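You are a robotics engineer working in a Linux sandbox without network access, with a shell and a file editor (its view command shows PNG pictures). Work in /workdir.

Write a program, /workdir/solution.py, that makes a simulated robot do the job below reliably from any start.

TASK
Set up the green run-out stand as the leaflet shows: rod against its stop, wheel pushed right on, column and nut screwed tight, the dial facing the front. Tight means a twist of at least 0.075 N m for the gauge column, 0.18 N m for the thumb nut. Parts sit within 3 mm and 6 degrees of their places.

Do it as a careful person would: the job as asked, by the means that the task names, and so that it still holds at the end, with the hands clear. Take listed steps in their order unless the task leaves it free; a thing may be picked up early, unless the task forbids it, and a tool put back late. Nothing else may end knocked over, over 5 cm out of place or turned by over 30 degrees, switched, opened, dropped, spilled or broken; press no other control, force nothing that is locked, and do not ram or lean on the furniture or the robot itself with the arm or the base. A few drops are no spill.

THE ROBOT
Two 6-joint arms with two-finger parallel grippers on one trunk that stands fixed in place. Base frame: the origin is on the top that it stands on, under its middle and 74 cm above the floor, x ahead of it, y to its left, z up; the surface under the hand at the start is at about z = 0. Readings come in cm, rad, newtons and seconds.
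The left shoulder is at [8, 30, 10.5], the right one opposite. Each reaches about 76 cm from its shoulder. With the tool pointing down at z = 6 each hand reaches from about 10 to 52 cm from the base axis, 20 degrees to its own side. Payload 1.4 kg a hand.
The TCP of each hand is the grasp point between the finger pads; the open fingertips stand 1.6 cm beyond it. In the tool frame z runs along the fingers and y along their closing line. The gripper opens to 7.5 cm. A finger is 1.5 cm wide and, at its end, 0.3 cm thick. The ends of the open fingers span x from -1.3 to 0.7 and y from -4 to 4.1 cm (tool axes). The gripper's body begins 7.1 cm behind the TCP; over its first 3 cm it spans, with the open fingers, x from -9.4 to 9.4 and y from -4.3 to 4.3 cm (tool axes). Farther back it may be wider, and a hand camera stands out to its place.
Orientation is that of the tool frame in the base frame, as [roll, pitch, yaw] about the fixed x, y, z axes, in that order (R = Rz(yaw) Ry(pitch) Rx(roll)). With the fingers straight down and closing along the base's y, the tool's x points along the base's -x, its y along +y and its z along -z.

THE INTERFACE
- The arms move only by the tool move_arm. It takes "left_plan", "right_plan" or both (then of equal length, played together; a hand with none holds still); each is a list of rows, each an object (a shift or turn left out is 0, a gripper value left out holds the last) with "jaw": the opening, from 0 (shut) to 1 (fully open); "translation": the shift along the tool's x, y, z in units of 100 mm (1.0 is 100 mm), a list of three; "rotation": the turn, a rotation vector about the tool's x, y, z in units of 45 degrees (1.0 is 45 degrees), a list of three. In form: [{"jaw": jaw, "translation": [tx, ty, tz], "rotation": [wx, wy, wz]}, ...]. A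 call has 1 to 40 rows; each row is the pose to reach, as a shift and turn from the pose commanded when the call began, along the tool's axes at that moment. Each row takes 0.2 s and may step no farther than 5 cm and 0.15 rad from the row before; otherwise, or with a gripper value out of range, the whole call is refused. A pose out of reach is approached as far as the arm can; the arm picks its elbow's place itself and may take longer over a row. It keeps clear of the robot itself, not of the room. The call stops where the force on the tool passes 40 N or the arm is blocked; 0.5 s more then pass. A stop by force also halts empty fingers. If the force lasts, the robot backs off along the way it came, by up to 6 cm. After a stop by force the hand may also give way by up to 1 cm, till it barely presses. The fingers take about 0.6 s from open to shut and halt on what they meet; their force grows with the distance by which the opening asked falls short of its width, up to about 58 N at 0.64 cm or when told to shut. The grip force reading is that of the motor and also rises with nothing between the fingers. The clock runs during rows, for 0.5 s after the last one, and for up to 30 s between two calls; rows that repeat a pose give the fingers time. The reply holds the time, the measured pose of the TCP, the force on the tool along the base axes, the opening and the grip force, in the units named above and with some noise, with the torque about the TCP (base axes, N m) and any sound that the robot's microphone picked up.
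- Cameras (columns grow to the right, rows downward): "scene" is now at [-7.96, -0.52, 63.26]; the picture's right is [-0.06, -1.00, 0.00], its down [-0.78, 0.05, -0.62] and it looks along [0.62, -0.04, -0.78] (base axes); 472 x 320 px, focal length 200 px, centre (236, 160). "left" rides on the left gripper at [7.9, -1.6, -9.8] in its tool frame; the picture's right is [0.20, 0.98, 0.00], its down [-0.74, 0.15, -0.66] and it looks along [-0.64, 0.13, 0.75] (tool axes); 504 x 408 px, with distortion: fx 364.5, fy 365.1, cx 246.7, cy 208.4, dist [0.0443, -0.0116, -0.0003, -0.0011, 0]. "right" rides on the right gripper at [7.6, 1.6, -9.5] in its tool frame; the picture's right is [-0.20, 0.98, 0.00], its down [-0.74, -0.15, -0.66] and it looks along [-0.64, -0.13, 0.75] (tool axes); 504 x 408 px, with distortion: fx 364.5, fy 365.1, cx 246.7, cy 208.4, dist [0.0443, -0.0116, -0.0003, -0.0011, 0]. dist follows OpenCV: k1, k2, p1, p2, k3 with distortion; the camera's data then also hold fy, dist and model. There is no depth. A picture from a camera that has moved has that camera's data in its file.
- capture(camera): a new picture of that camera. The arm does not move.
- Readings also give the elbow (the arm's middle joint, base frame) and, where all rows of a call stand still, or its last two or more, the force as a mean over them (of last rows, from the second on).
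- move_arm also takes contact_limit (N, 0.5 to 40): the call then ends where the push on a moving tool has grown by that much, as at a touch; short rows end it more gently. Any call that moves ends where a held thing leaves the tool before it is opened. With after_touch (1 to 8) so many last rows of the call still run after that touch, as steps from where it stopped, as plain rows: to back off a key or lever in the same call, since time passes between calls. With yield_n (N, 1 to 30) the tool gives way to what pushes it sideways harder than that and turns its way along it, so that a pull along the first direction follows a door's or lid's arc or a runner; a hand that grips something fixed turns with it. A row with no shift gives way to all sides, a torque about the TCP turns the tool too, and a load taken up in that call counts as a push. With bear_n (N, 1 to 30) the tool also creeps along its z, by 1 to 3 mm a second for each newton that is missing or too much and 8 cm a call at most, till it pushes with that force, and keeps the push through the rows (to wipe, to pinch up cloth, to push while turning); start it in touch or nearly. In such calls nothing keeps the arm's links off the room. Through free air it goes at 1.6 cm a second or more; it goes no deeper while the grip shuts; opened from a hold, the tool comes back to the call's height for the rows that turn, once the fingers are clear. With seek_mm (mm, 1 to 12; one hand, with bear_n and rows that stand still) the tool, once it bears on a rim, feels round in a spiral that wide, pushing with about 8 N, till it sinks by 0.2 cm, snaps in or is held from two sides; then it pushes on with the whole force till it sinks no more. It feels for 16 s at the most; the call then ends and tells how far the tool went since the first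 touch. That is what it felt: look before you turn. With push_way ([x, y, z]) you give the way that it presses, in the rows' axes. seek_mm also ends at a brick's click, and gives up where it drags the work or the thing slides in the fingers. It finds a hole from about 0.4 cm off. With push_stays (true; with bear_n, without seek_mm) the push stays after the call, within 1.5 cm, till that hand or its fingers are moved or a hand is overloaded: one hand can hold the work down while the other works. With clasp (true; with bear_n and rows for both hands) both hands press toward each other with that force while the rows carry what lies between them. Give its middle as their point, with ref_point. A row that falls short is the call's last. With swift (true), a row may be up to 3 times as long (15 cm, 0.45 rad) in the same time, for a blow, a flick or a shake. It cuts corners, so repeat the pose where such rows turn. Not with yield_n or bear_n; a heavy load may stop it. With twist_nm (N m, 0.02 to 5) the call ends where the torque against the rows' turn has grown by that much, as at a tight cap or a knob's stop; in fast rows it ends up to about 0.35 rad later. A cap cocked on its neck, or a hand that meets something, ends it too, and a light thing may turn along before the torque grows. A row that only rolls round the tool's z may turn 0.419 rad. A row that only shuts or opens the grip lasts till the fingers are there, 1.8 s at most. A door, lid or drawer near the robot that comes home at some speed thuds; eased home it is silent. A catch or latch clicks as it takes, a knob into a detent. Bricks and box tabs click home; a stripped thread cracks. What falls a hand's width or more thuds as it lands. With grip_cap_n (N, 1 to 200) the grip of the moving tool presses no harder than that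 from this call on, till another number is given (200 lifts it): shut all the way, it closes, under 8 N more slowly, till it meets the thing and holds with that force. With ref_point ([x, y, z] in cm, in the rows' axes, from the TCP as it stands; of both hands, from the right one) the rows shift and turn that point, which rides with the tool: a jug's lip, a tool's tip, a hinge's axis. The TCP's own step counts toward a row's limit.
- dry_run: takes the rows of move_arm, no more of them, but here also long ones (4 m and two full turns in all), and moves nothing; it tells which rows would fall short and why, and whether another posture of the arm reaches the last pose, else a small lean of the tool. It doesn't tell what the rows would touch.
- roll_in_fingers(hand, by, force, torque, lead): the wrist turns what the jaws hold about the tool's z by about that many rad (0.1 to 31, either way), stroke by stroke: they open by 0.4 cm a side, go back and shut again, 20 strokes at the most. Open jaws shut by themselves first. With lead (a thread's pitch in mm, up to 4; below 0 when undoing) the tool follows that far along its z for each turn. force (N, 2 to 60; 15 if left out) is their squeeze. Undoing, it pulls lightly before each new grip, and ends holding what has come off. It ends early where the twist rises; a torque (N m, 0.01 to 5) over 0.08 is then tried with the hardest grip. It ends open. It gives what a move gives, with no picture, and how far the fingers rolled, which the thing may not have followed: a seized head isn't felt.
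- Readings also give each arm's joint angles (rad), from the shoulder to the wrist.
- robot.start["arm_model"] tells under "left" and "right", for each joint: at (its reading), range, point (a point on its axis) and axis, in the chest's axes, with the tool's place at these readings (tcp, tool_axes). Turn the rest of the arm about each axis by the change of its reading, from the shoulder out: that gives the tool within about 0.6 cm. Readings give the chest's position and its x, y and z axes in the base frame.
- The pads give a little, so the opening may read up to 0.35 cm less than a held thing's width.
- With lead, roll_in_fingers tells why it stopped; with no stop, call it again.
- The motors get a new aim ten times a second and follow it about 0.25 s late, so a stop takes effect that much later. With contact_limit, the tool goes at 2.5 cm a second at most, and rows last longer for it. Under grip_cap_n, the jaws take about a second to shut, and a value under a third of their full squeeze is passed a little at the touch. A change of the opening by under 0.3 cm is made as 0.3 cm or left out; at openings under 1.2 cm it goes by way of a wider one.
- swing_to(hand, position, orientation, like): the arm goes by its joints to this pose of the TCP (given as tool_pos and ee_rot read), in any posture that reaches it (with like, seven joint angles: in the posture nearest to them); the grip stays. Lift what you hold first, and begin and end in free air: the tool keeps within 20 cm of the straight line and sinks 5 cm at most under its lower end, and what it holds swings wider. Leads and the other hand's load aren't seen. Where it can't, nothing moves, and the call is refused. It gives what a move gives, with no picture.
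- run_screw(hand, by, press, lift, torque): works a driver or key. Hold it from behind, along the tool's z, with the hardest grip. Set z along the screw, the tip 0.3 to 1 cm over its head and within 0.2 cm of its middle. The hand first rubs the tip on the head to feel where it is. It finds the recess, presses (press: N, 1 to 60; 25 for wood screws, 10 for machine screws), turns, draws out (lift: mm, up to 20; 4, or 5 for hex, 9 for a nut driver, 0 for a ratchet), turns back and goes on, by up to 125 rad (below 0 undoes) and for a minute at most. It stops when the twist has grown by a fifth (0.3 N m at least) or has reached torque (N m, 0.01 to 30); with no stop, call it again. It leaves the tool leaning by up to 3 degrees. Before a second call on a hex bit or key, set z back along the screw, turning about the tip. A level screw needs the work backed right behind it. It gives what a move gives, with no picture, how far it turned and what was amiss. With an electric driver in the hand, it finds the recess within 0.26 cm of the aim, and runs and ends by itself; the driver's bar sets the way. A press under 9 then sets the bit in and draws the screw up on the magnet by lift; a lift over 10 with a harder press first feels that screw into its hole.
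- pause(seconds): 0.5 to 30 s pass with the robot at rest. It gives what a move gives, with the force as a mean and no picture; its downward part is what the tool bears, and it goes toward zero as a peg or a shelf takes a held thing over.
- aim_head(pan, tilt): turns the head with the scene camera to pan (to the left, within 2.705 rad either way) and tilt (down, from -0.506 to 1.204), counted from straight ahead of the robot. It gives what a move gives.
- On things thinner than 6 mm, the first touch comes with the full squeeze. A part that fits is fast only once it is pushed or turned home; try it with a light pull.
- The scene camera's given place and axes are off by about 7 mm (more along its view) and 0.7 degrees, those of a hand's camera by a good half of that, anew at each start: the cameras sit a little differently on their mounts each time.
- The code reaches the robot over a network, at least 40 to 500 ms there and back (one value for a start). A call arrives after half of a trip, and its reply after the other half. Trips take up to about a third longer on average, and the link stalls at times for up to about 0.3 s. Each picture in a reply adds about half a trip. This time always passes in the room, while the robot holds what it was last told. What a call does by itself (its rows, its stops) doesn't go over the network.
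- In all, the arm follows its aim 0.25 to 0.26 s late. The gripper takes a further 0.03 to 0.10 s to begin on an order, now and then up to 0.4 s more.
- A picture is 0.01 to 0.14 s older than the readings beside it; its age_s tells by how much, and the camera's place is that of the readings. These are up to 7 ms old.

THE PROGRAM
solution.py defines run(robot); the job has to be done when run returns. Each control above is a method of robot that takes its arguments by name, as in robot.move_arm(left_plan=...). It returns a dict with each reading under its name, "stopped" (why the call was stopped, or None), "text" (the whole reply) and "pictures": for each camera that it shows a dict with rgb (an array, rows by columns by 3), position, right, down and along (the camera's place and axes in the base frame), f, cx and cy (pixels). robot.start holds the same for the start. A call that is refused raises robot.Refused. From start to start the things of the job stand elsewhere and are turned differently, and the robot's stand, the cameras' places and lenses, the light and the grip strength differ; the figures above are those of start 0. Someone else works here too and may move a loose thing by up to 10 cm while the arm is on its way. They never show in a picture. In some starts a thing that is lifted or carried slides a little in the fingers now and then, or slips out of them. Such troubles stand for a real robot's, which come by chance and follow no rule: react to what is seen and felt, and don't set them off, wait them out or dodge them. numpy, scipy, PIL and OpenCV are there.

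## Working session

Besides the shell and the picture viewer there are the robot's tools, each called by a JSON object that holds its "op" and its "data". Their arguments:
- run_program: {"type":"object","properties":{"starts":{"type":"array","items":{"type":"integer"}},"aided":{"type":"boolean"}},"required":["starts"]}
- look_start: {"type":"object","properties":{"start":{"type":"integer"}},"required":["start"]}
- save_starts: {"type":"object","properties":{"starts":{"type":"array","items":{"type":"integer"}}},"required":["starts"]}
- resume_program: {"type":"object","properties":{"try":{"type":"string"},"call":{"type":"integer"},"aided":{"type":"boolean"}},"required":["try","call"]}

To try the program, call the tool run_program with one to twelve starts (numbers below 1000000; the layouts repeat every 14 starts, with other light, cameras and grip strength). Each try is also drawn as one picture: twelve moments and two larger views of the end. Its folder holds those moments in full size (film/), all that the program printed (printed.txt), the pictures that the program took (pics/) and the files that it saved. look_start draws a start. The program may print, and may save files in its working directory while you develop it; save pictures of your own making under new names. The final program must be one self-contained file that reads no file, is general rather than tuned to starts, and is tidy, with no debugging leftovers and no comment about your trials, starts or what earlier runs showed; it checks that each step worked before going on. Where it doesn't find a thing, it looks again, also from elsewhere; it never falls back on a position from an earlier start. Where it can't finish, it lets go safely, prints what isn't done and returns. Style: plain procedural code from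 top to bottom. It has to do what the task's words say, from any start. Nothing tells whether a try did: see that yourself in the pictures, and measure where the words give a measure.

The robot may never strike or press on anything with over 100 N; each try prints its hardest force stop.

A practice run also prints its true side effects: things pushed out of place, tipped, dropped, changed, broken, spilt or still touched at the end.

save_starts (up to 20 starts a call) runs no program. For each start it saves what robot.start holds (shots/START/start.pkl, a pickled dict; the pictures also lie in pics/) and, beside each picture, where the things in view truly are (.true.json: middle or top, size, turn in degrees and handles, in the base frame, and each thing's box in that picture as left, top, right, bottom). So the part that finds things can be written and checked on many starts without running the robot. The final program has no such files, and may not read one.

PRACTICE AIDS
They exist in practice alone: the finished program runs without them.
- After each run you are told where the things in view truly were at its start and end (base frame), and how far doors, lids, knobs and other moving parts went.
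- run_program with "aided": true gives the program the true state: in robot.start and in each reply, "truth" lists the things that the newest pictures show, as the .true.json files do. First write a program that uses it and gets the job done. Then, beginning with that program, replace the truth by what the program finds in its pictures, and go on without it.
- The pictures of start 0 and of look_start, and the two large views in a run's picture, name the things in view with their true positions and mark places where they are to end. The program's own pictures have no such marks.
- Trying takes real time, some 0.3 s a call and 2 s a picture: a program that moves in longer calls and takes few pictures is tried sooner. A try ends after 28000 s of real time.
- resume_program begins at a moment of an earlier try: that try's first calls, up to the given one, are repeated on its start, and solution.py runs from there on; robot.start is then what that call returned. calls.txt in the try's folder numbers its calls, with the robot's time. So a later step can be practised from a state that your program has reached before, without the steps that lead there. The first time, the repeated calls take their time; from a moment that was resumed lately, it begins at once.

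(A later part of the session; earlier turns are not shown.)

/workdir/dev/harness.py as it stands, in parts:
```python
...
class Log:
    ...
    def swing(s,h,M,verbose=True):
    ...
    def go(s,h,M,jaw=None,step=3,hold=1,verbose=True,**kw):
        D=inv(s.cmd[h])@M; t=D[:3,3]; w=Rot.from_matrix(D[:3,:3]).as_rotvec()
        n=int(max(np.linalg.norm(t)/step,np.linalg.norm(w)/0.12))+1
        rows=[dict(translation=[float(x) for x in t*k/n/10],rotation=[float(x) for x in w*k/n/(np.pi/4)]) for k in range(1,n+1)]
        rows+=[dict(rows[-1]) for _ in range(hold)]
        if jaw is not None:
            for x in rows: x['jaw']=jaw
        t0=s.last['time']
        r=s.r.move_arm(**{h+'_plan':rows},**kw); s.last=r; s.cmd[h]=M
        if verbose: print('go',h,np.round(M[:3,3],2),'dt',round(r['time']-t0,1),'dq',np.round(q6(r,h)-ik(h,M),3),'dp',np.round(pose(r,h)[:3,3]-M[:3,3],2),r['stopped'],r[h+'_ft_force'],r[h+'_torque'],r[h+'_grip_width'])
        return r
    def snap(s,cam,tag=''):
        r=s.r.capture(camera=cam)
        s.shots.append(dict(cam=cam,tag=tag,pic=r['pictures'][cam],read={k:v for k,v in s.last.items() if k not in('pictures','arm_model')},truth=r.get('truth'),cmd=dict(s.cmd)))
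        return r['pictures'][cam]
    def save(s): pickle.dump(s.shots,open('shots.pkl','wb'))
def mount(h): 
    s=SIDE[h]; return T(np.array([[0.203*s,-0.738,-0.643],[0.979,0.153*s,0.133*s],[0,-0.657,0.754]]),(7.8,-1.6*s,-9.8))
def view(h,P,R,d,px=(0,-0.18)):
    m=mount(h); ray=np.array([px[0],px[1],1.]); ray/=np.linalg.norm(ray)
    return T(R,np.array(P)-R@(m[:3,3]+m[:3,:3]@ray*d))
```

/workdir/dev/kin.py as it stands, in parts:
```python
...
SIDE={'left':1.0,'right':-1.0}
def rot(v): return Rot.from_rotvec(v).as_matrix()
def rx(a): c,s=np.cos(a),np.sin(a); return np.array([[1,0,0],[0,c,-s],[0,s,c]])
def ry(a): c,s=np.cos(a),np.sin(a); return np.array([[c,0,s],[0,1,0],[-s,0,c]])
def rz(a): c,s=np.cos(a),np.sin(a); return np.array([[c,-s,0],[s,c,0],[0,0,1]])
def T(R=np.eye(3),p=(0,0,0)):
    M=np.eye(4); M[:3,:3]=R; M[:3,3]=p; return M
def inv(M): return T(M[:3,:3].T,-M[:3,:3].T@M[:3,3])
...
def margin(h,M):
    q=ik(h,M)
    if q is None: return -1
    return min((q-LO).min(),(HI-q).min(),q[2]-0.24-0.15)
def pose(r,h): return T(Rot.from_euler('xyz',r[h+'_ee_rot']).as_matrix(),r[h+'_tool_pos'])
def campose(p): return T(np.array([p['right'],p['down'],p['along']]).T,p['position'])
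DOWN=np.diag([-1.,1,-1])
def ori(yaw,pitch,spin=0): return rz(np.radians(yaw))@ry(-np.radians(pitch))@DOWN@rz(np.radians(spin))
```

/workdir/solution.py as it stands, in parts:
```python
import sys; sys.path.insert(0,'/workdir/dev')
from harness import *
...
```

View /workdir/tmp/a.png

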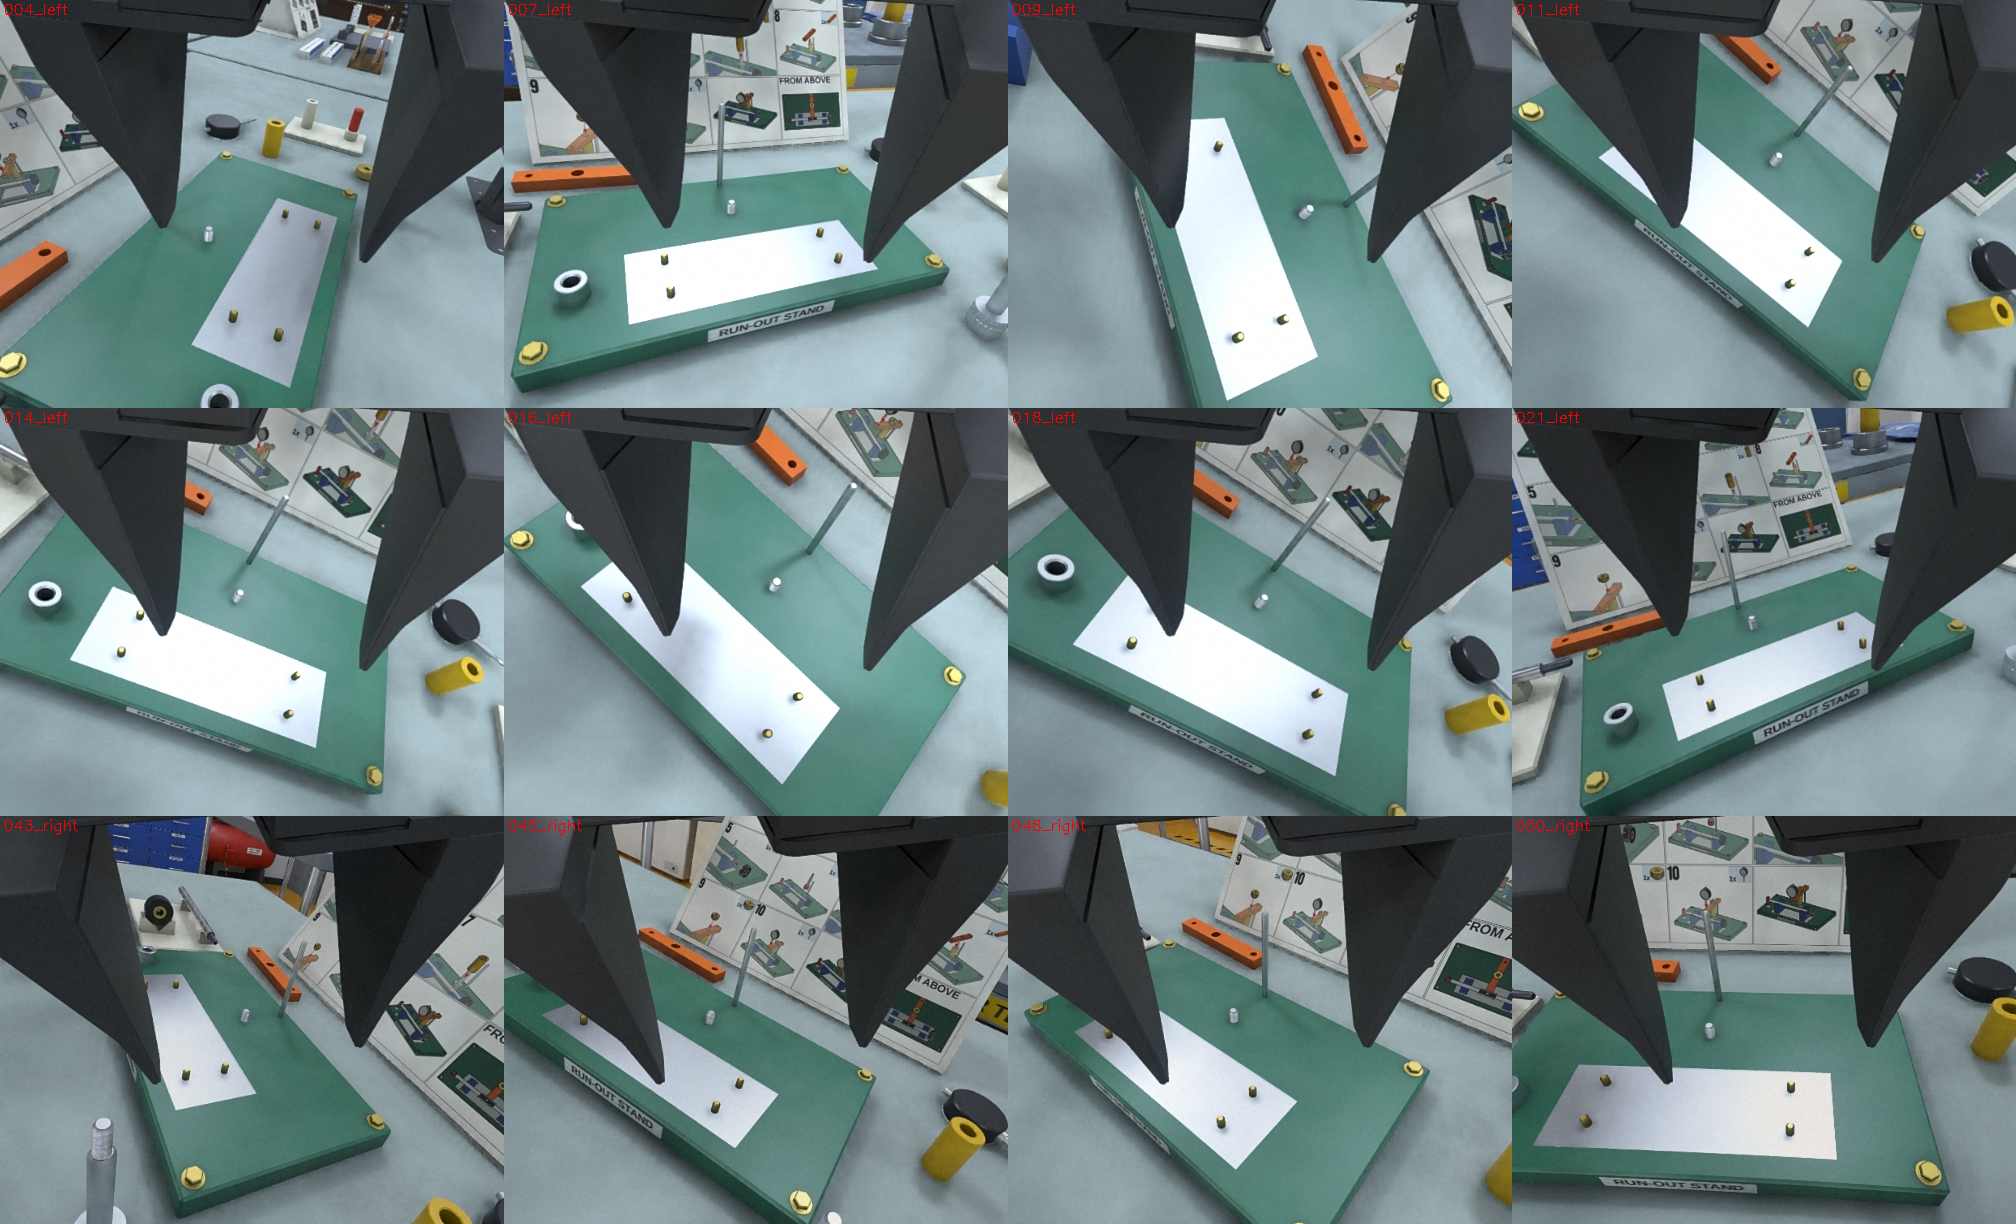

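```bash
cd /workdir; cat > tmp/t.py <<'E'
import sys; sys.path.insert(0,'/workdir/dev')
from kin import *; import pickle,cv2
np.set_printoptions(precision=2,suppress=True)
def ortho(p,z,x0,x1,y0,y1,sc=20):
    xs=np.arange(x1,x0,-1/sc); ys=np.arange(y1,y0,-1/sc)
    X,Y=np.meshgrid(xs,ys,indexing='ij'); P=np.stack([X,Y,0*X+z],-1).reshape(-1,3)
    C=inv(campose(p)); Q=P@C[:3,:3].T+C[:3,3]
    K=np.array([[p['f'],0,p['cx']],[0,p.get('fy',p['f']),p['cy']],[0,0,1]])
    uv=cv2.projectPoints(Q,np.zeros(3),np.zeros(3),K,np.array(p.get('dist',np.zeros(5))))[0].reshape(*X.shape,2).astype(np.float32)
    return cv2.remap(p['rgb'][:,:,::-1],uv[...,0],uv[...,1],cv2.INTER_CUBIC)
S=pickle.load(open('runs/004_start6/shots.pkl','rb'))
ims=[ortho(S[i]['pic'],2.2,20,50,-26,16,15) for i in (1,4,6,17,19,-1)]
for im in ims:
    for x in range(20,50,5): cv2.line(im,(0,(50-x)*15),(630,(50-x)*15),(0,0,255),1); cv2.putText(im,str(x),(0,(50-x)*15),0,.4,(0,0,255))
    for y in range(-25,16,5): cv2.line(im,((16-y)*15,0),((16-y)*15,450),(0,0,255),1); cv2.putText(im,str(y),((16-y)*15,10),0,.4,(0,0,255))
cv2.imwrite('tmp/a.png',np.vstack([np.hstack(ims[:3]),np.hstack(ims[3:])]))
E
python3 tmp/t.py
```

```text
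(no output)
```

View /workdir/tmp/a.png

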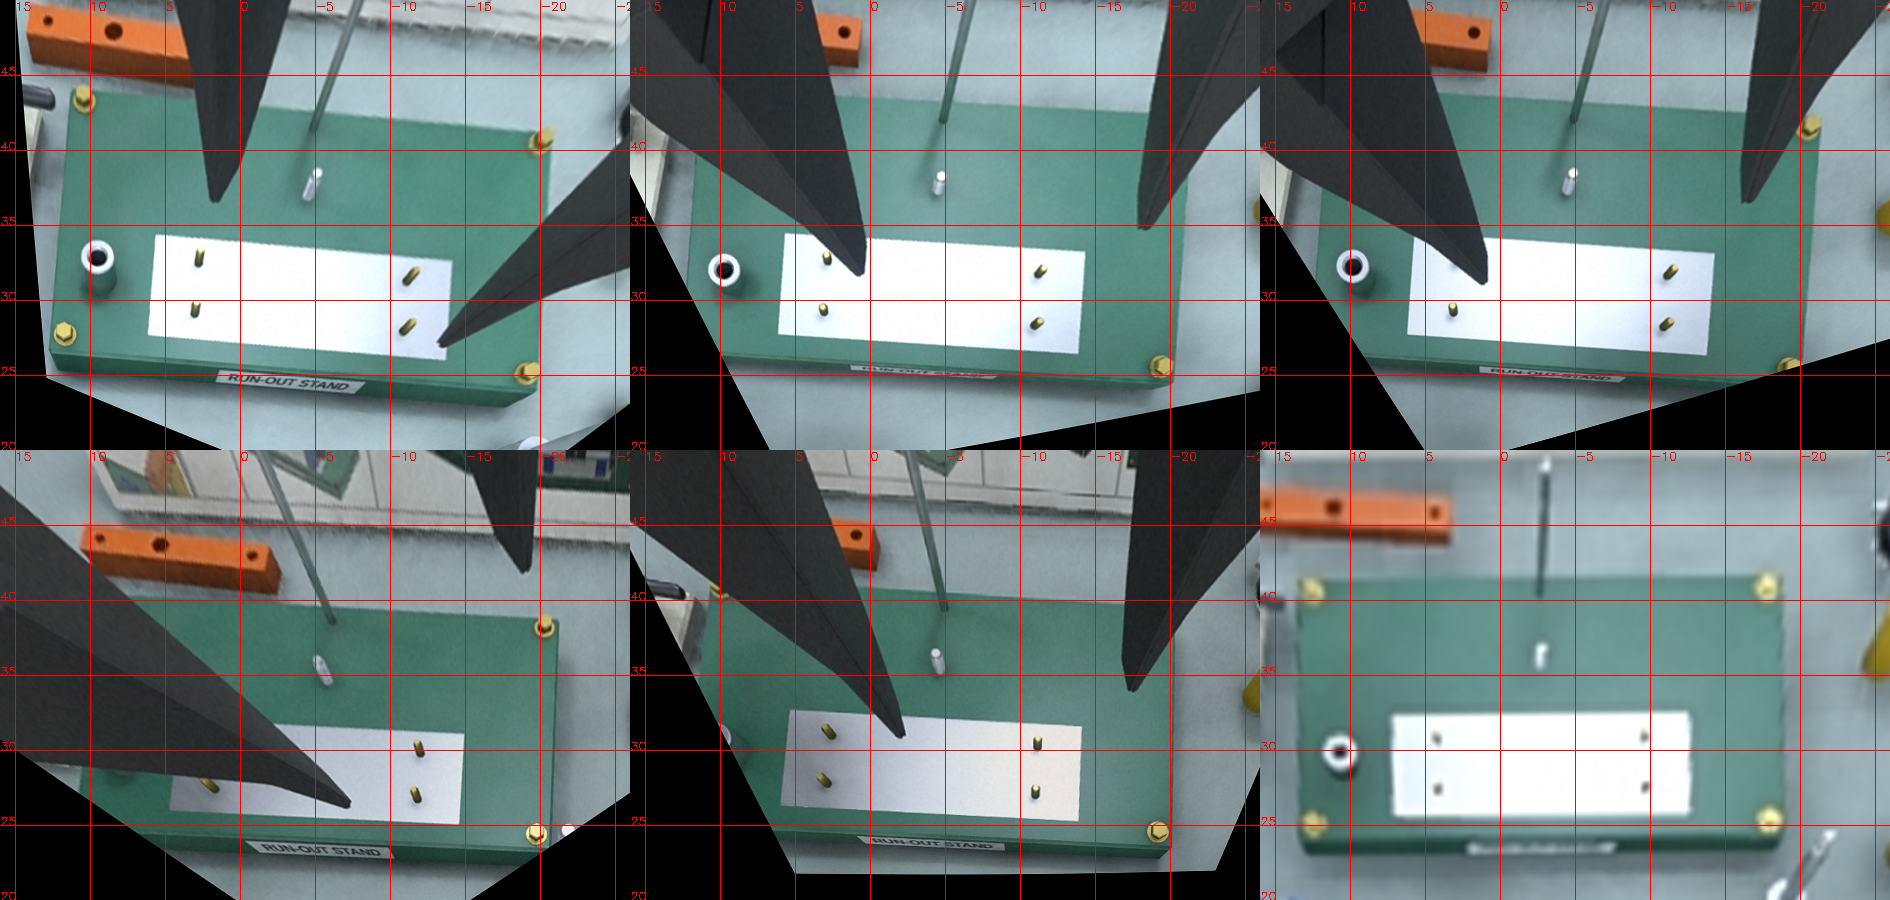

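```bash
cd /workdir; cat > solution.py <<'E'
import sys; sys.path.insert(0,'/workdir/dev')
from harness import *
def run(robot):
    sys.stdout=open('log.txt','w',buffering=1)
    L=Log(robot); rng=np.random.default_rng(1)
    tr={t['name']:np.array(t['centre']) for t in robot.start['truth']}
    for h in SIDE: L.swing(h,T(ori(0,20),(36,33*SIDE[h],21)))
    for h in SIDE:
        s=SIDE[h]
        M=T(ori(-90*s,0),(12,12*s,12)); L.swing(h,M)
        for j in (0.75,0.5,0.25,0,1):
            L.go(h,M,jaw=j,hold=4); L.snap(h,'jaw')
        L.swing(h,T(ori(0,20),(36,33*SIDE[h],21)))
    M=T(ori(-60,0),(22,6,14)); 
    L.swing('right',T(ori(100,30),(18,-15,17)))
    for sp in (-110,-60,-15,30,75,110):
        M=T(ori(-60,0,sp),(22,8,14)); L.swing('left',M); L.snap('right','grip'); 
    for h in SIDE: L.swing(h,T(ori(0,20),(36,33*SIDE[h],21)))
    for name,h in (('dowelled vee block','left'),('turning wheel','left'),('test rod','left'),('end stop','right'),('height sleeve','right'),('gauge arm','right'),('dial gauge','right'),('gauge column','right'),('thumb nut','right')):
        s=SIDE[h]; P=tr[name]; n=0; az=np.arctan2(P[1]-30*s,P[0]-6); dirs=[]
        for _ in range(30000):
            R=rz(az+rng.uniform(-.5,.5))@rx(rng.uniform(-.5,.5))@ry(-rng.uniform(-0.5,0.4))@DOWN@rz(rng.uniform(-2,2))
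            M=view(h,P,R,rng.uniform(14,21)+(name=='test rod')*8,(0,-0.15))
            if margin(h,M)<0.06 or M[2,3]<(13 if name=='gauge column' else 10) or M[0,3]>46 or np.hypot(M[0,3]-41,M[1,3]-tr['leaflet'][1])<15: continue
            d=(M@mount(h))[:3,2]
            if any(d@e>0.93 for e in dirs): continue
            dirs.append(d)
            L.swing(h,M); L.snap(h,name); n+=1
            if n==6: break
        L.swing(h,T(ori(0,20),(34,33*SIDE[h],21)))
    L.save()
E
```

```text
(no output)
```

{"op": "run_program", "data": {"starts": [12,7], "aided": true}}

```text
start 12: the program crashed; ended at 43 s after 41 calls; force stops 0; side effects: none; picture: runs/005_start12/film.png
truly, at the start (base frame, cm): dowelled vee block middle [14.8, 57.6, 2.3], turned -127.0 degrees; dowelled vee block middle [27.6, 53.7, 2.3], turned 59.0 degrees; end stop middle [42.5, -5.3, 3.7], turned -98.0 degrees; test rod middle [42.1, 58.5, 3.2], turned -89.0 degrees; turning wheel middle [35.5, 54.4, 4.2], turned -89.0 degrees; height sleeve middle [29.1, 4.9, 2.5], turned -88.0 degrees; gauge arm middle [14.5, 16.8, 0.7], turned -152.0 degrees; dial gauge middle [11.6, -3.3, 1.0], turned -67.0 degrees; gauge column middle [20.4, -0.8, 0.9], turned -162.0 degrees; thumb nut middle [38.7, 4.1, 0.8], turned -75.0 degrees; cradle board middle [38.6, 58.4, 1.6], turned -89.0 degrees; gauge board middle [46.5, -5.8, 2.8], turned -98.0 degrees
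truly, at the end (base frame, cm): dowelled vee block middle [14.8, 57.6, 2.3], turned -127.0 degrees; end stop middle [42.5, -5.3, 3.7], turned -98.0 degrees; test rod middle [42.1, 58.5, 3.2], turned -89.0 degrees; height sleeve middle [29.1, 4.9, 2.5], turned -88.0 degrees; gauge arm middle [14.5, 16.8, 0.7], turned -152.0 degrees; dial gauge middle [11.6, -3.3, 1.0], turned -67.0 degrees; gauge column middle [20.4, -0.8, 0.9], turned -162.0 degrees; thumb nut middle [38.7, 4.1, 0.8], turned -75.0 degrees; leaflet middle [57.8, 22.0, 13.3], turned -92.0 degrees; cradle board middle [38.6, 58.4, 1.6], turned -89.0 degrees; gauge board middle [46.5, -5.8, 2.8], turned -98.0 degrees
Traceback (most recent call last):
  File "solution.py", line 24, in run
    if margin(h,M)<0.06 or M[2,3]<(13 if name=='gauge column' else 10) or M[0,3]>46 or np.hypot(M[0,3]-41,M[1,3]-tr['leaflet'][1])<15: continue
                                                                                                                 ~~^^^^^^^^^^^
KeyError: 'leaflet'

start 7: the program ran to its end; ended at 106 s after 122 calls; force stops 0; side effects: none; picture: runs/005_start7/film.png
truly, at the start (base frame, cm): dowelled vee block middle [47.6, 9.9, 2.3], turned -155.0 degrees; dowelled vee block middle [14.5, 0.5, 2.3], turned 64.0 degrees; end stop middle [36.1, -34.3, 3.7], turned -80.0 degrees; test rod middle [32.2, 32.5, 3.2], turned -78.0 degrees; turning wheel middle [26.5, 27.1, 4.2], turned -78.0 degrees; height sleeve middle [29.5, -31.0, 2.5], turned -172.0 degrees; gauge arm middle [41.1, -20.3, 0.7], turned -81.0 degrees; dial gauge middle [37.3, -19.6, 2.4], turned 58.0 degrees; gauge column middle [14.2, -23.0, 0.9], turned -137.0 degrees; thumb nut middle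 [19.9, -7.2, 0.8], turned 99.0 degrees; gauge board middle [40.1, -33.7, 2.8], turned -80.0 degrees; cradle board middle [28.8, 31.7, 1.6], turned -78.0 degrees; leaflet middle [62.2, 1.4, 13.3], turned -90.0 degrees
truly, at the end (base frame, cm): dowelled vee block middle [47.6, 9.9, 2.3], turned -155.0 degrees; dowelled vee block middle [14.5, 0.5, 2.3], turned 64.0 degrees; end stop middle [36.1, -34.3, 3.7], turned -80.0 degrees; test rod middle [32.2, 32.5, 3.2], turned -78.0 degrees; turning wheel middle [26.5, 27.1, 4.2], turned -78.0 degrees; height sleeve middle [27.8, -37.3, 2.5], turned -179.0 degrees; gauge arm middle [41.1, -20.3, 0.7], turned -81.0 degrees; dial gauge middle [37.3, -19.6, 2.4], turned 58.0 degrees; gauge column middle [14.2, -23.0, 0.9], turned -137.0 degrees; thumb nut middle [19.9, -7.2, 0.8], turned 99.0 degrees; cradle board middle [28.8, 31.7, 1.6], turned -78.0 degrees; gauge board middle [40.1, -33.7, 2.8], turned -80.0 degrees; leaflet middle [62.2, 1.4, 13.3], turned -90.0 degrees
```

```bash
cd /workdir; cat > tmp/sm.py <<'E'
import sys,cv2,numpy as np,pickle
# sm.py pkl scale cols crop(x0,y0,x1,y1|-) idx/tags...
S=pickle.load(open(sys.argv[1],'rb')); sc=float(sys.argv[2]); cols=int(sys.argv[3]); cr=sys.argv[4]
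idx=[]
for a in sys.argv[5:]:
    idx+= [int(a)] if a.lstrip('-').isdigit() else [i for i,s in enumerate(S) if a in s['tag']]
ims=[]
for i in idx:
    im=S[i]['pic']['rgb'][::-1,::-1,::-1]
    if cr!='-': x0,y0,x1,y1=map(int,cr.split(',')); im=im[y0:y1,x0:x1]
    im=cv2.resize(im,None,fx=sc,fy=sc,interpolation=cv2.INTER_CUBIC if sc>=1 else cv2.INTER_AREA)
    cv2.putText(im,f"{i} {S[i]['tag']}",(3,14),0,0.5,(0,0,255),1); ims.append(im)
while len(ims)%cols: ims.append(ims[0]*0)
cv2.imwrite('/workdir/tmp/a.png',np.vstack([np.hstack(ims[i:i+cols]) for i in range(0,len(ims),cols)]))
E
python3 tmp/sm.py runs/005_start7/shots.pkl 1.2 6 120,160,390,400 vee wheel stop sleeve dial column; cp tmp/a.png tmp/b.png; python3 tmp/sm.py runs/005_start7/shots.pkl 0.8 4 - 0 2 3 8 grip rod
```

```text
(no output)
```

View /workdir/tmp/b.png

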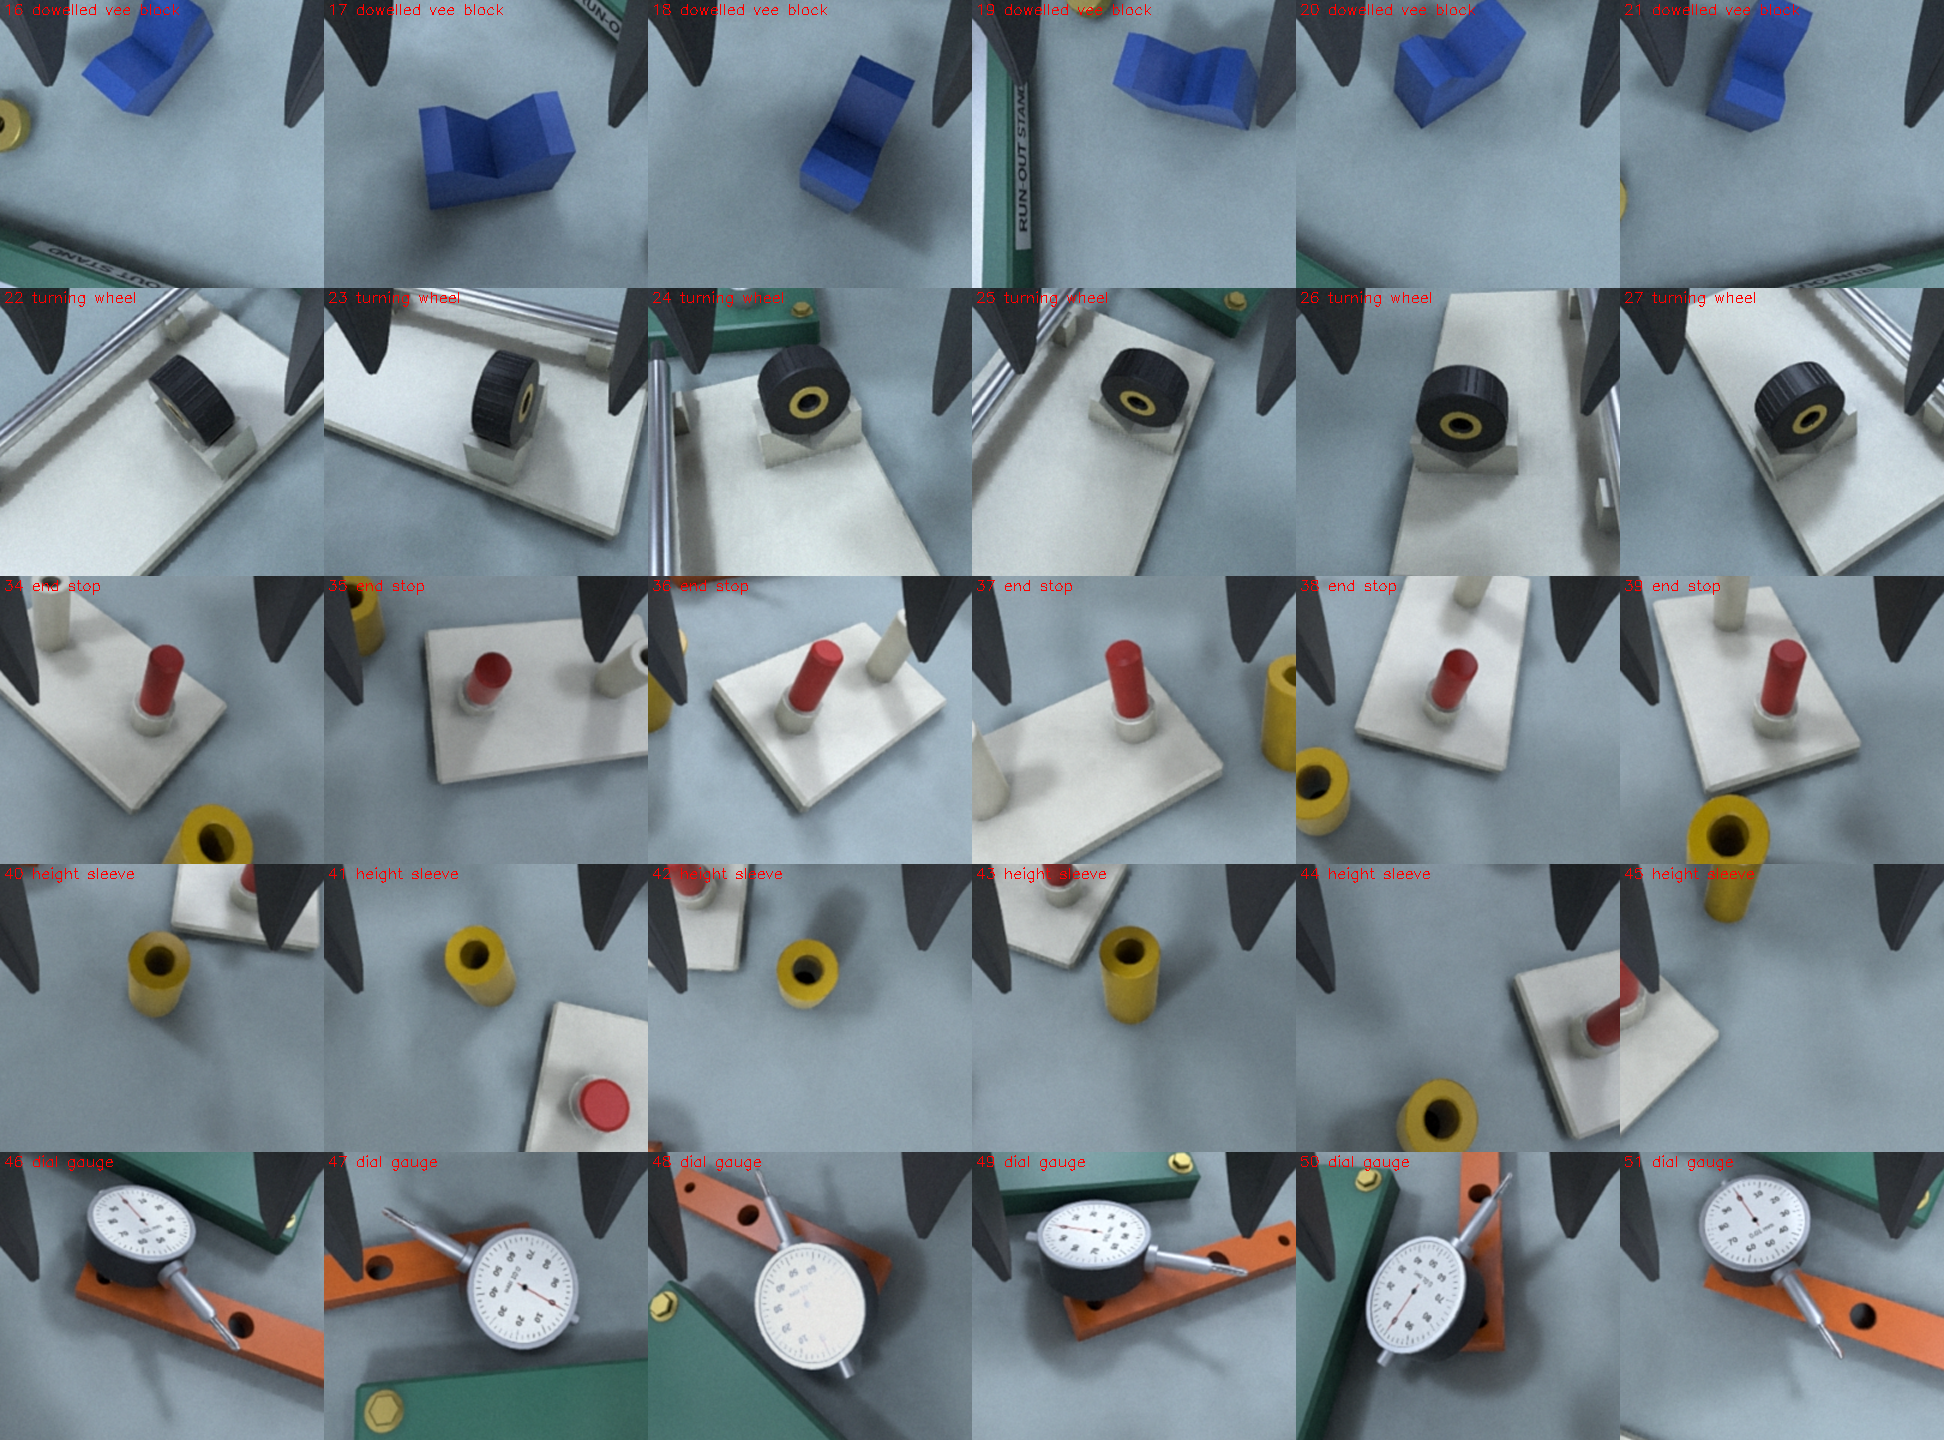

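View /workdir/tmp/a.png

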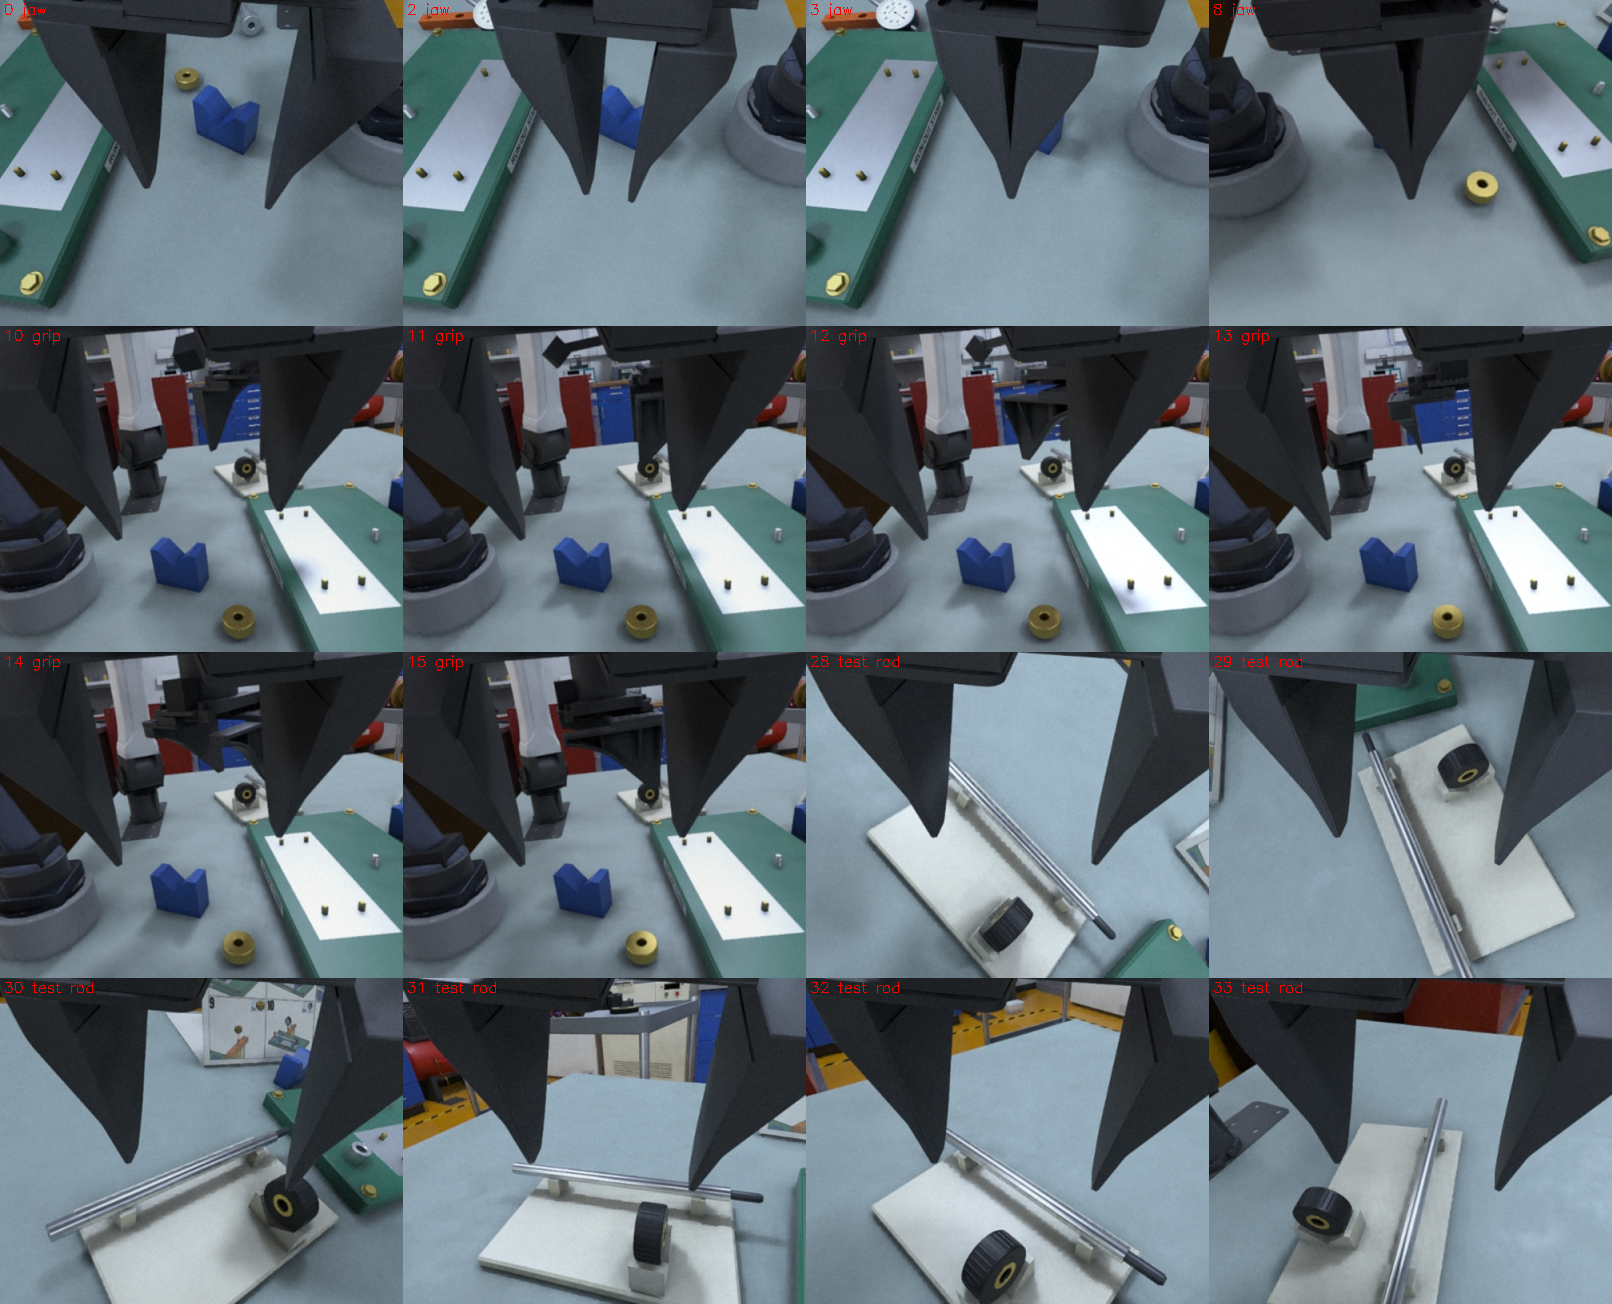

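```bash
cd /workdir/dev; cat > vis.py <<'E'
import cv2
import numpy as np
from scipy.spatial import ConvexHull
from kin import *
cv2.setNumThreads(1)
I4=np.eye(4)
def apply(M,P): return np.asarray(P)@M[:3,:3].T+M[:3,3]
def twist(x): return T(rot(x[3:6]),x[:3])
def untwist(M): return np.r_[M[:3,3],Rot.from_matrix(M[:3,:3]).as_rotvec()]
def unit(v): return v/np.maximum(np.linalg.norm(v,axis=-1,keepdims=True),1e-12)
def hull(P):
    eq=ConvexHull(P).equations
    eq=eq[np.unique(eq.round(4),axis=0,return_index=True)[1]]
    return np.vstack([eq,np.repeat(eq[:1],max(0,20-len(eq)),0)])[:20]
def piece(points=(),tangents=(),cones=(),solids=(),frame=I4):
    P=apply(frame,np.reshape(points,(-1,3))); D=np.reshape(tangents,(-1,3))@frame[:3,:3].T
    C=[np.r_[apply(frame,(0,0,z0)),apply(frame,(0,0,z1)),r0,r1] for r0,z0,r1,z1 in cones]
    return dict(P=P,D=D,C=np.reshape(C,(-1,8)),S=np.reshape([hull(apply(frame,s)) for s in solids],(-1,20,4)))
def join(*parts): return {k:np.concatenate([p[k] for p in parts]) for k in parts[0]}
def line(a,b,step=0.3):
    a,b=np.array(a,float),np.array(b,float); n=max(1,int(round(np.linalg.norm(b-a),1)/step+.01))
    return piece(a+np.outer((np.arange(n)+.5)/n,b-a),np.tile(unit(b-a),(n,1)))
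def ring(r,z,frame=I4,n=None):
    n=n or int(np.clip(round(r,1)*20+.1,12,48)); a=np.arange(n)*2*np.pi/n; c,s=np.cos(a),np.sin(a)
    return piece(np.c_[r*c,r*s,z+0*a],np.c_[-s,c,0*a],frame=frame)
def lathe(profile,frame=I4,skip=()):
    a=np.arange(16)*np.pi/8; circ=lambda r,z: np.c_[.96*r*np.cos(a),.96*r*np.sin(a),z+0*a]
    cones=[(*p,*q) for p,q in zip(profile,profile[1:]) if abs(p[1]-q[1])>1e-6]
    return join(piece(cones=cones,solids=[np.r_[circ(*c[:2]),circ(*c[2:])] for c in cones],frame=frame),*[ring(r,z,frame) for i,(r,z) in enumerate(profile) if i not in skip])
def prism(poly,z0,z1,frame=I4,step=.3,parts=None):
    up=lambda Q,z: apply(frame,np.c_[Q,np.full(len(Q),z)])
    poly=np.array(poly,float); A,B=up(poly,z0),up(poly,z1)
    L=[line(p,q,step) for X,Y in ((A,np.roll(A,1,0)),(B,np.roll(B,1,0)),(A,B)) for p,q in zip(X,Y)]
    return join(piece(solids=[np.r_[A[i],B[i]] for i in parts or [slice(None)]]),*L)
def box(x0,x1,y0,y1,z0,z1,step=.3): return prism([(x0,y0),(x1,y0),(x1,y1),(x0,y1)],z0,z1,step=step)
def at(x,y,z=0): return T(p=(x,y,z))
def samples(model,eye):
    P,D=[model['P']],[model['D']]
    for c in model['C']:
        a,b,r0,r1=c[:3],c[3:6],c[6],c[7]; h=np.linalg.norm(b-a); u=(b-a)/h
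        e=eye-a; along=e@u; v=e-along*u; d=max(np.linalg.norm(v),1e-6); v=v/d; w=np.cross(u,v)
        k=np.clip((r0+(r1-r0)*along/h)/d,-1,1); n=max(1,int(round(h,1)/.25+.01)); t=(np.arange(n)[:,None]+.5)/n
        for s in (1,-1):
            m=k*v+s*np.sqrt(1-k*k)*w; p,q=a+r0*m,b+r1*m
            P.append(p+t*(q-p)); D.append(np.tile(unit(q-p),(n,1)))
    return np.concatenate(P),np.concatenate(D)
def hidden(S,eye,P,slack=0.08):
    if not len(S) or not len(P): return np.zeros(len(P),bool)
    d=P-eye; L=np.linalg.norm(d,axis=1); d=(d/L[:,None]).astype(np.float32)
    a=(S[...,:3]@eye+S[...,3]).astype(np.float32); b=(d@S[...,:3].reshape(-1,3).T.astype(np.float32)).reshape(len(P),*a.shape)
    t=-a/np.where(np.abs(b)<1e-7,1e-7,b)
    t0=np.where(b<=-1e-7,t,0).max(2); t1=np.where(b>-1e-7,t,1e9).min(2)
    return (np.minimum(t1,L[:,None])-t0>slack).any(1)
def project(pic,Q):
    z=np.maximum(Q[...,2],0.5); x,y=Q[...,0]/z,Q[...,1]/z
    k1,k2,p1,p2=pic.get('dist',np.zeros(5))[:4]; r2=np.minimum(x*x+y*y,2); k=1+r2*(k1+k2*r2)
    return np.stack([pic['f']*(x*k+2*p1*x*y+p2*(r2+2*x*x))+pic['cx'],pic.get('fy',pic['f'])*(y*k+p1*(r2+2*y*y)+2*p2*x*y)+pic['cy']],-1)
def rays(pic,uv):
    K=np.array([[pic['f'],0,pic['cx']],[0,pic.get('fy',pic['f']),pic['cy']],[0,0,1]])
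    xy=cv2.undistortPoints(np.reshape(uv,(-1,1,2)).astype(float),K,np.array(pic.get('dist',np.zeros(5)),float))[:,0]
    return np.c_[xy,np.ones(len(xy))]
def pick(img,uv): 
    uv=uv.astype(np.float32)
    return cv2.remap(img,uv[...,0],uv[...,1],cv2.INTER_LINEAR,borderMode=cv2.BORDER_REPLICATE)
def gradients(pic):
    if 'gx' not in pic:
        im=cv2.GaussianBlur(pic['rgb'].astype(np.float32),(0,0),0.7)
        pic['gx']=cv2.Scharr(im,-1,1,0,scale=1/32); pic['gy']=cv2.Scharr(im,-1,0,1,scale=1/32)
    return pic['gx'],pic['gy']
def visible(pic,model,M,blockers=(),mask=None):
    eye=inv(M)[:3,3]; P,D=samples(model,eye); Q=apply(M,P); uv=project(pic,Q); H,W=pic['rgb'].shape[:2]
    ok=(Q[:,2]>2)&(uv>3).all(1)&(uv<(W-4,H-4)).all(1)
    if mask is not None: ok[ok]=~mask[uv[ok,1].astype(int),uv[ok,0].astype(int)]
    ok[ok]=~hidden(model['S'],eye,P[ok])
    for other,N in blockers: ok[ok]=~hidden(other['S'],inv(N)[:3,3],apply(inv(N),Q[ok]))
    t=project(pic,apply(M,P+0.01*D))-uv
    ok&=np.linalg.norm(t,axis=1)>0.002*pic['f']/np.maximum(Q[:,2],1)
    t=unit(t)
    return P,uv,np.c_[-t[:,1],t[:,0]],ok
def response(pic,uv,n,reach):
    s=np.arange(-reach,reach+.1,.5); pts=uv[:,None]+s[:,None]*n[:,None]; gx,gy=gradients(pic); t=np.c_[n[:,1],-n[:,0]][:,None]
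    GX=sum(pick(gx,pts+k*t) for k in (-1.5,0,1.5))/3; GY=sum(pick(gy,pts+k*t) for k in (-1.5,0,1.5))/3
    a=np.linalg.norm(GX*n[:,None,:1]+GY*n[:,None,1:],axis=2); b=np.linalg.norm(GX*n[:,None,1:]-GY*n[:,None,:1],axis=2)
    return s,np.maximum(a-b,0)
def nearest_edges(pic,uv,n,reach,floor=2.0):
    s,g=response(pic,uv,n,reach+1); mid=g[:,1:-1]
    peak=(mid>=g[:,:-2])&(mid>g[:,2:])&(mid>floor)
    score=peak*np.sqrt(mid)*np.exp(-0.5*(s[1:-1]/(0.7*reach))**2); j=score.argmax(1); i=np.arange(len(uv))
    a,b,c=g[i,j],g[i,j+1],g[i,j+2]; off=s[j+1]+0.25*(a-c)/np.minimum(a-2*b+c,-1e-6)
    return off,np.where(score[i,j]>0,b,0)
def draw(pic,items,scale=2,mask=None,col=(0,0,255)):
    im=cv2.resize(pic['rgb'][:,:,::-1],None,fx=scale,fy=scale,interpolation=cv2.INTER_CUBIC)
    for k,(model,M) in enumerate(items):
        P,uv,n,ok=visible(pic,model,M,items[:k]+items[k+1:],mask)
        for p in uv[ok]: cv2.circle(im,tuple(int(x) for x in ((p+.5)*scale-.5)*8),5,col,-1,cv2.LINE_AA,3)
    return im[::-1,::-1].copy()
E
cat > ../tmp/fing.py <<'E'
import sys; sys.path.insert(0,'/workdir/dev')
from vis import *; import pickle
np.set_printoptions(precision=2,suppress=True,linewidth=160)
# finger silhouettes, from many open-jaw pictures
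out=[]
for run in ('004_start0','004_start6','005_start7'):
    S=pickle.load(open(f'/workdir/runs/{run}/shots.pkl','rb'))
    for h in SIDE:
        ims=[s['pic']['rgb'].max(2) for s in S if s['cam']==h and s['tag']!='jaw']
        m=np.percentile(ims,80,axis=0); mask=(m<95).astype(np.uint8)
        c=max(cv2.findContours(mask,cv2.RETR_EXTERNAL,cv2.CHAIN_APPROX_NONE)[0],key=len)[:,0]
        s=[s for s in S if s['cam']==h][3]; mt=inv(pose(s['read'],h))@campose(s['pic'])
        tips=[cc[cc[:,1]<=cc[:,1].min()+1].mean(0) for cc in (c[c[:,0]<250],c[c[:,0]>250])]
        print(run,h,tips,untwist(mt)*[1,1,1,57,57,57],project(s['pic'],apply(inv(mt),[(0,-3.9,1.6),(0,3.9,1.6)])).ravel())
        out.append(m.astype(np.uint8))
cv2.imwrite('/workdir/tmp/a.png',np.vstack([np.hstack(out[0::2]),np.hstack(out[1::2])]))
E
python3 ../tmp/fing.py
```

```text
Traceback (most recent call last):
  File "/workdir/dev/../tmp/fing.py", line 13, in <module>
    tips=[cc[cc[:,1]<=cc[:,1].min()+1].mean(0) for cc in (c[c[:,0]<250],c[c[:,0]>250])]
                      ~~~~~~~~~~~^^
ValueError: zero-size array to reduction operation minimum which has no identity
```

```bash
cd /workdir; cat > tmp/fing.py <<'E'
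import sys; sys.path.insert(0,'/workdir/dev')
from vis import *; import pickle
np.set_printoptions(precision=2,suppress=True,linewidth=160)
for run in ('004_start0','004_start6','005_start7'):
    S=pickle.load(open(f'/workdir/runs/{run}/shots.pkl','rb'))
    for h in SIDE:
        ims=[s['pic']['rgb'].max(2) for s in S if s['cam']==h and s['tag']!='jaw']
        m=np.percentile(ims,80,axis=0); mask=(m<95)
        ys,xs=np.nonzero(mask[100:]); ys+=100
        tips=[(xs[k&(ys<=ys[k].min()+1)].mean().round(1),ys[k].min()) for k in (xs<250,xs>250)]
        s=[s for s in S if s['cam']==h][3]; mt=inv(pose(s['read'],h))@campose(s['pic'])
        print(run,h,np.ravel(tips),untwist(mt)*[1,1,1,57,57,57],project(s['pic'],apply(inv(mt),[(0,-3.9,1.6),(0,3.9,1.6)])).ravel())
ims=[]
for i in (4,1,3,9):
    im=S[i]['pic']['rgb'][:,:,::-1]/255.; im=(np.clip(im*2.2,0,1)*255).astype(np.uint8); im=cv2.resize(im,None,fx=1.8,fy=1.8,interpolation=cv2.INTER_CUBIC)
    for x in range(0,504,50): cv2.putText(im,str(x),(int(x*1.8),12),0,.4,(0,0,255)); 
    for y in range(0,408,50):
        cv2.putText(im,str(y),(0,int(y*1.8)),0,.4,(0,0,255))
        for x in range(0,504,50): cv2.circle(im,(int(x*1.8),int(y*1.8)),2,(0,0,255),-1)
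    ims.append(im); print(S[i]['read'][S[i]['cam']+'_grip_width'])
cv2.imwrite('/workdir/tmp/a.png',np.vstack([np.hstack(ims[:2]),np.hstack(ims[2:])]))
E
python3 tmp/fing.py
```

```text
004_start0 left [136.6 144.  349.8 181. ] [  7.91  -1.58  -9.88 -34.21 -27.82  74.3 ] [140.87 152.1  341.52 186.46]
004_start0 right [156.7 182.  353.2 149. ] [  7.65   1.69  -9.51 -29.35 -36.07  96.41] [144.65 188.07 351.32 152.5 ]
004_start6 left [138.5 145.  341.1 180. ] [  7.9   -1.65  -9.92 -34.31 -27.72  74.22] [142.13 151.39 342.22 185.87]
004_start6 right [143.9 176.  348.8 140. ] [  7.92   1.47  -9.76 -29.38 -36.05  96.36] [153.66 188.28 355.88 153.75]
005_start7 left [141.  142.  343.3 176. ] [  7.93  -1.58  -9.88 -34.03 -27.73  74.31] [141.15 153.8  341.58 188.21]
005_start7 right [153.9 176.  356.3 140. ] [  7.77   1.78  -9.75 -29.39 -36.08  96.29] [144.63 186.33 347.28 151.74]
7.5
3.81
0.0
7.47
```

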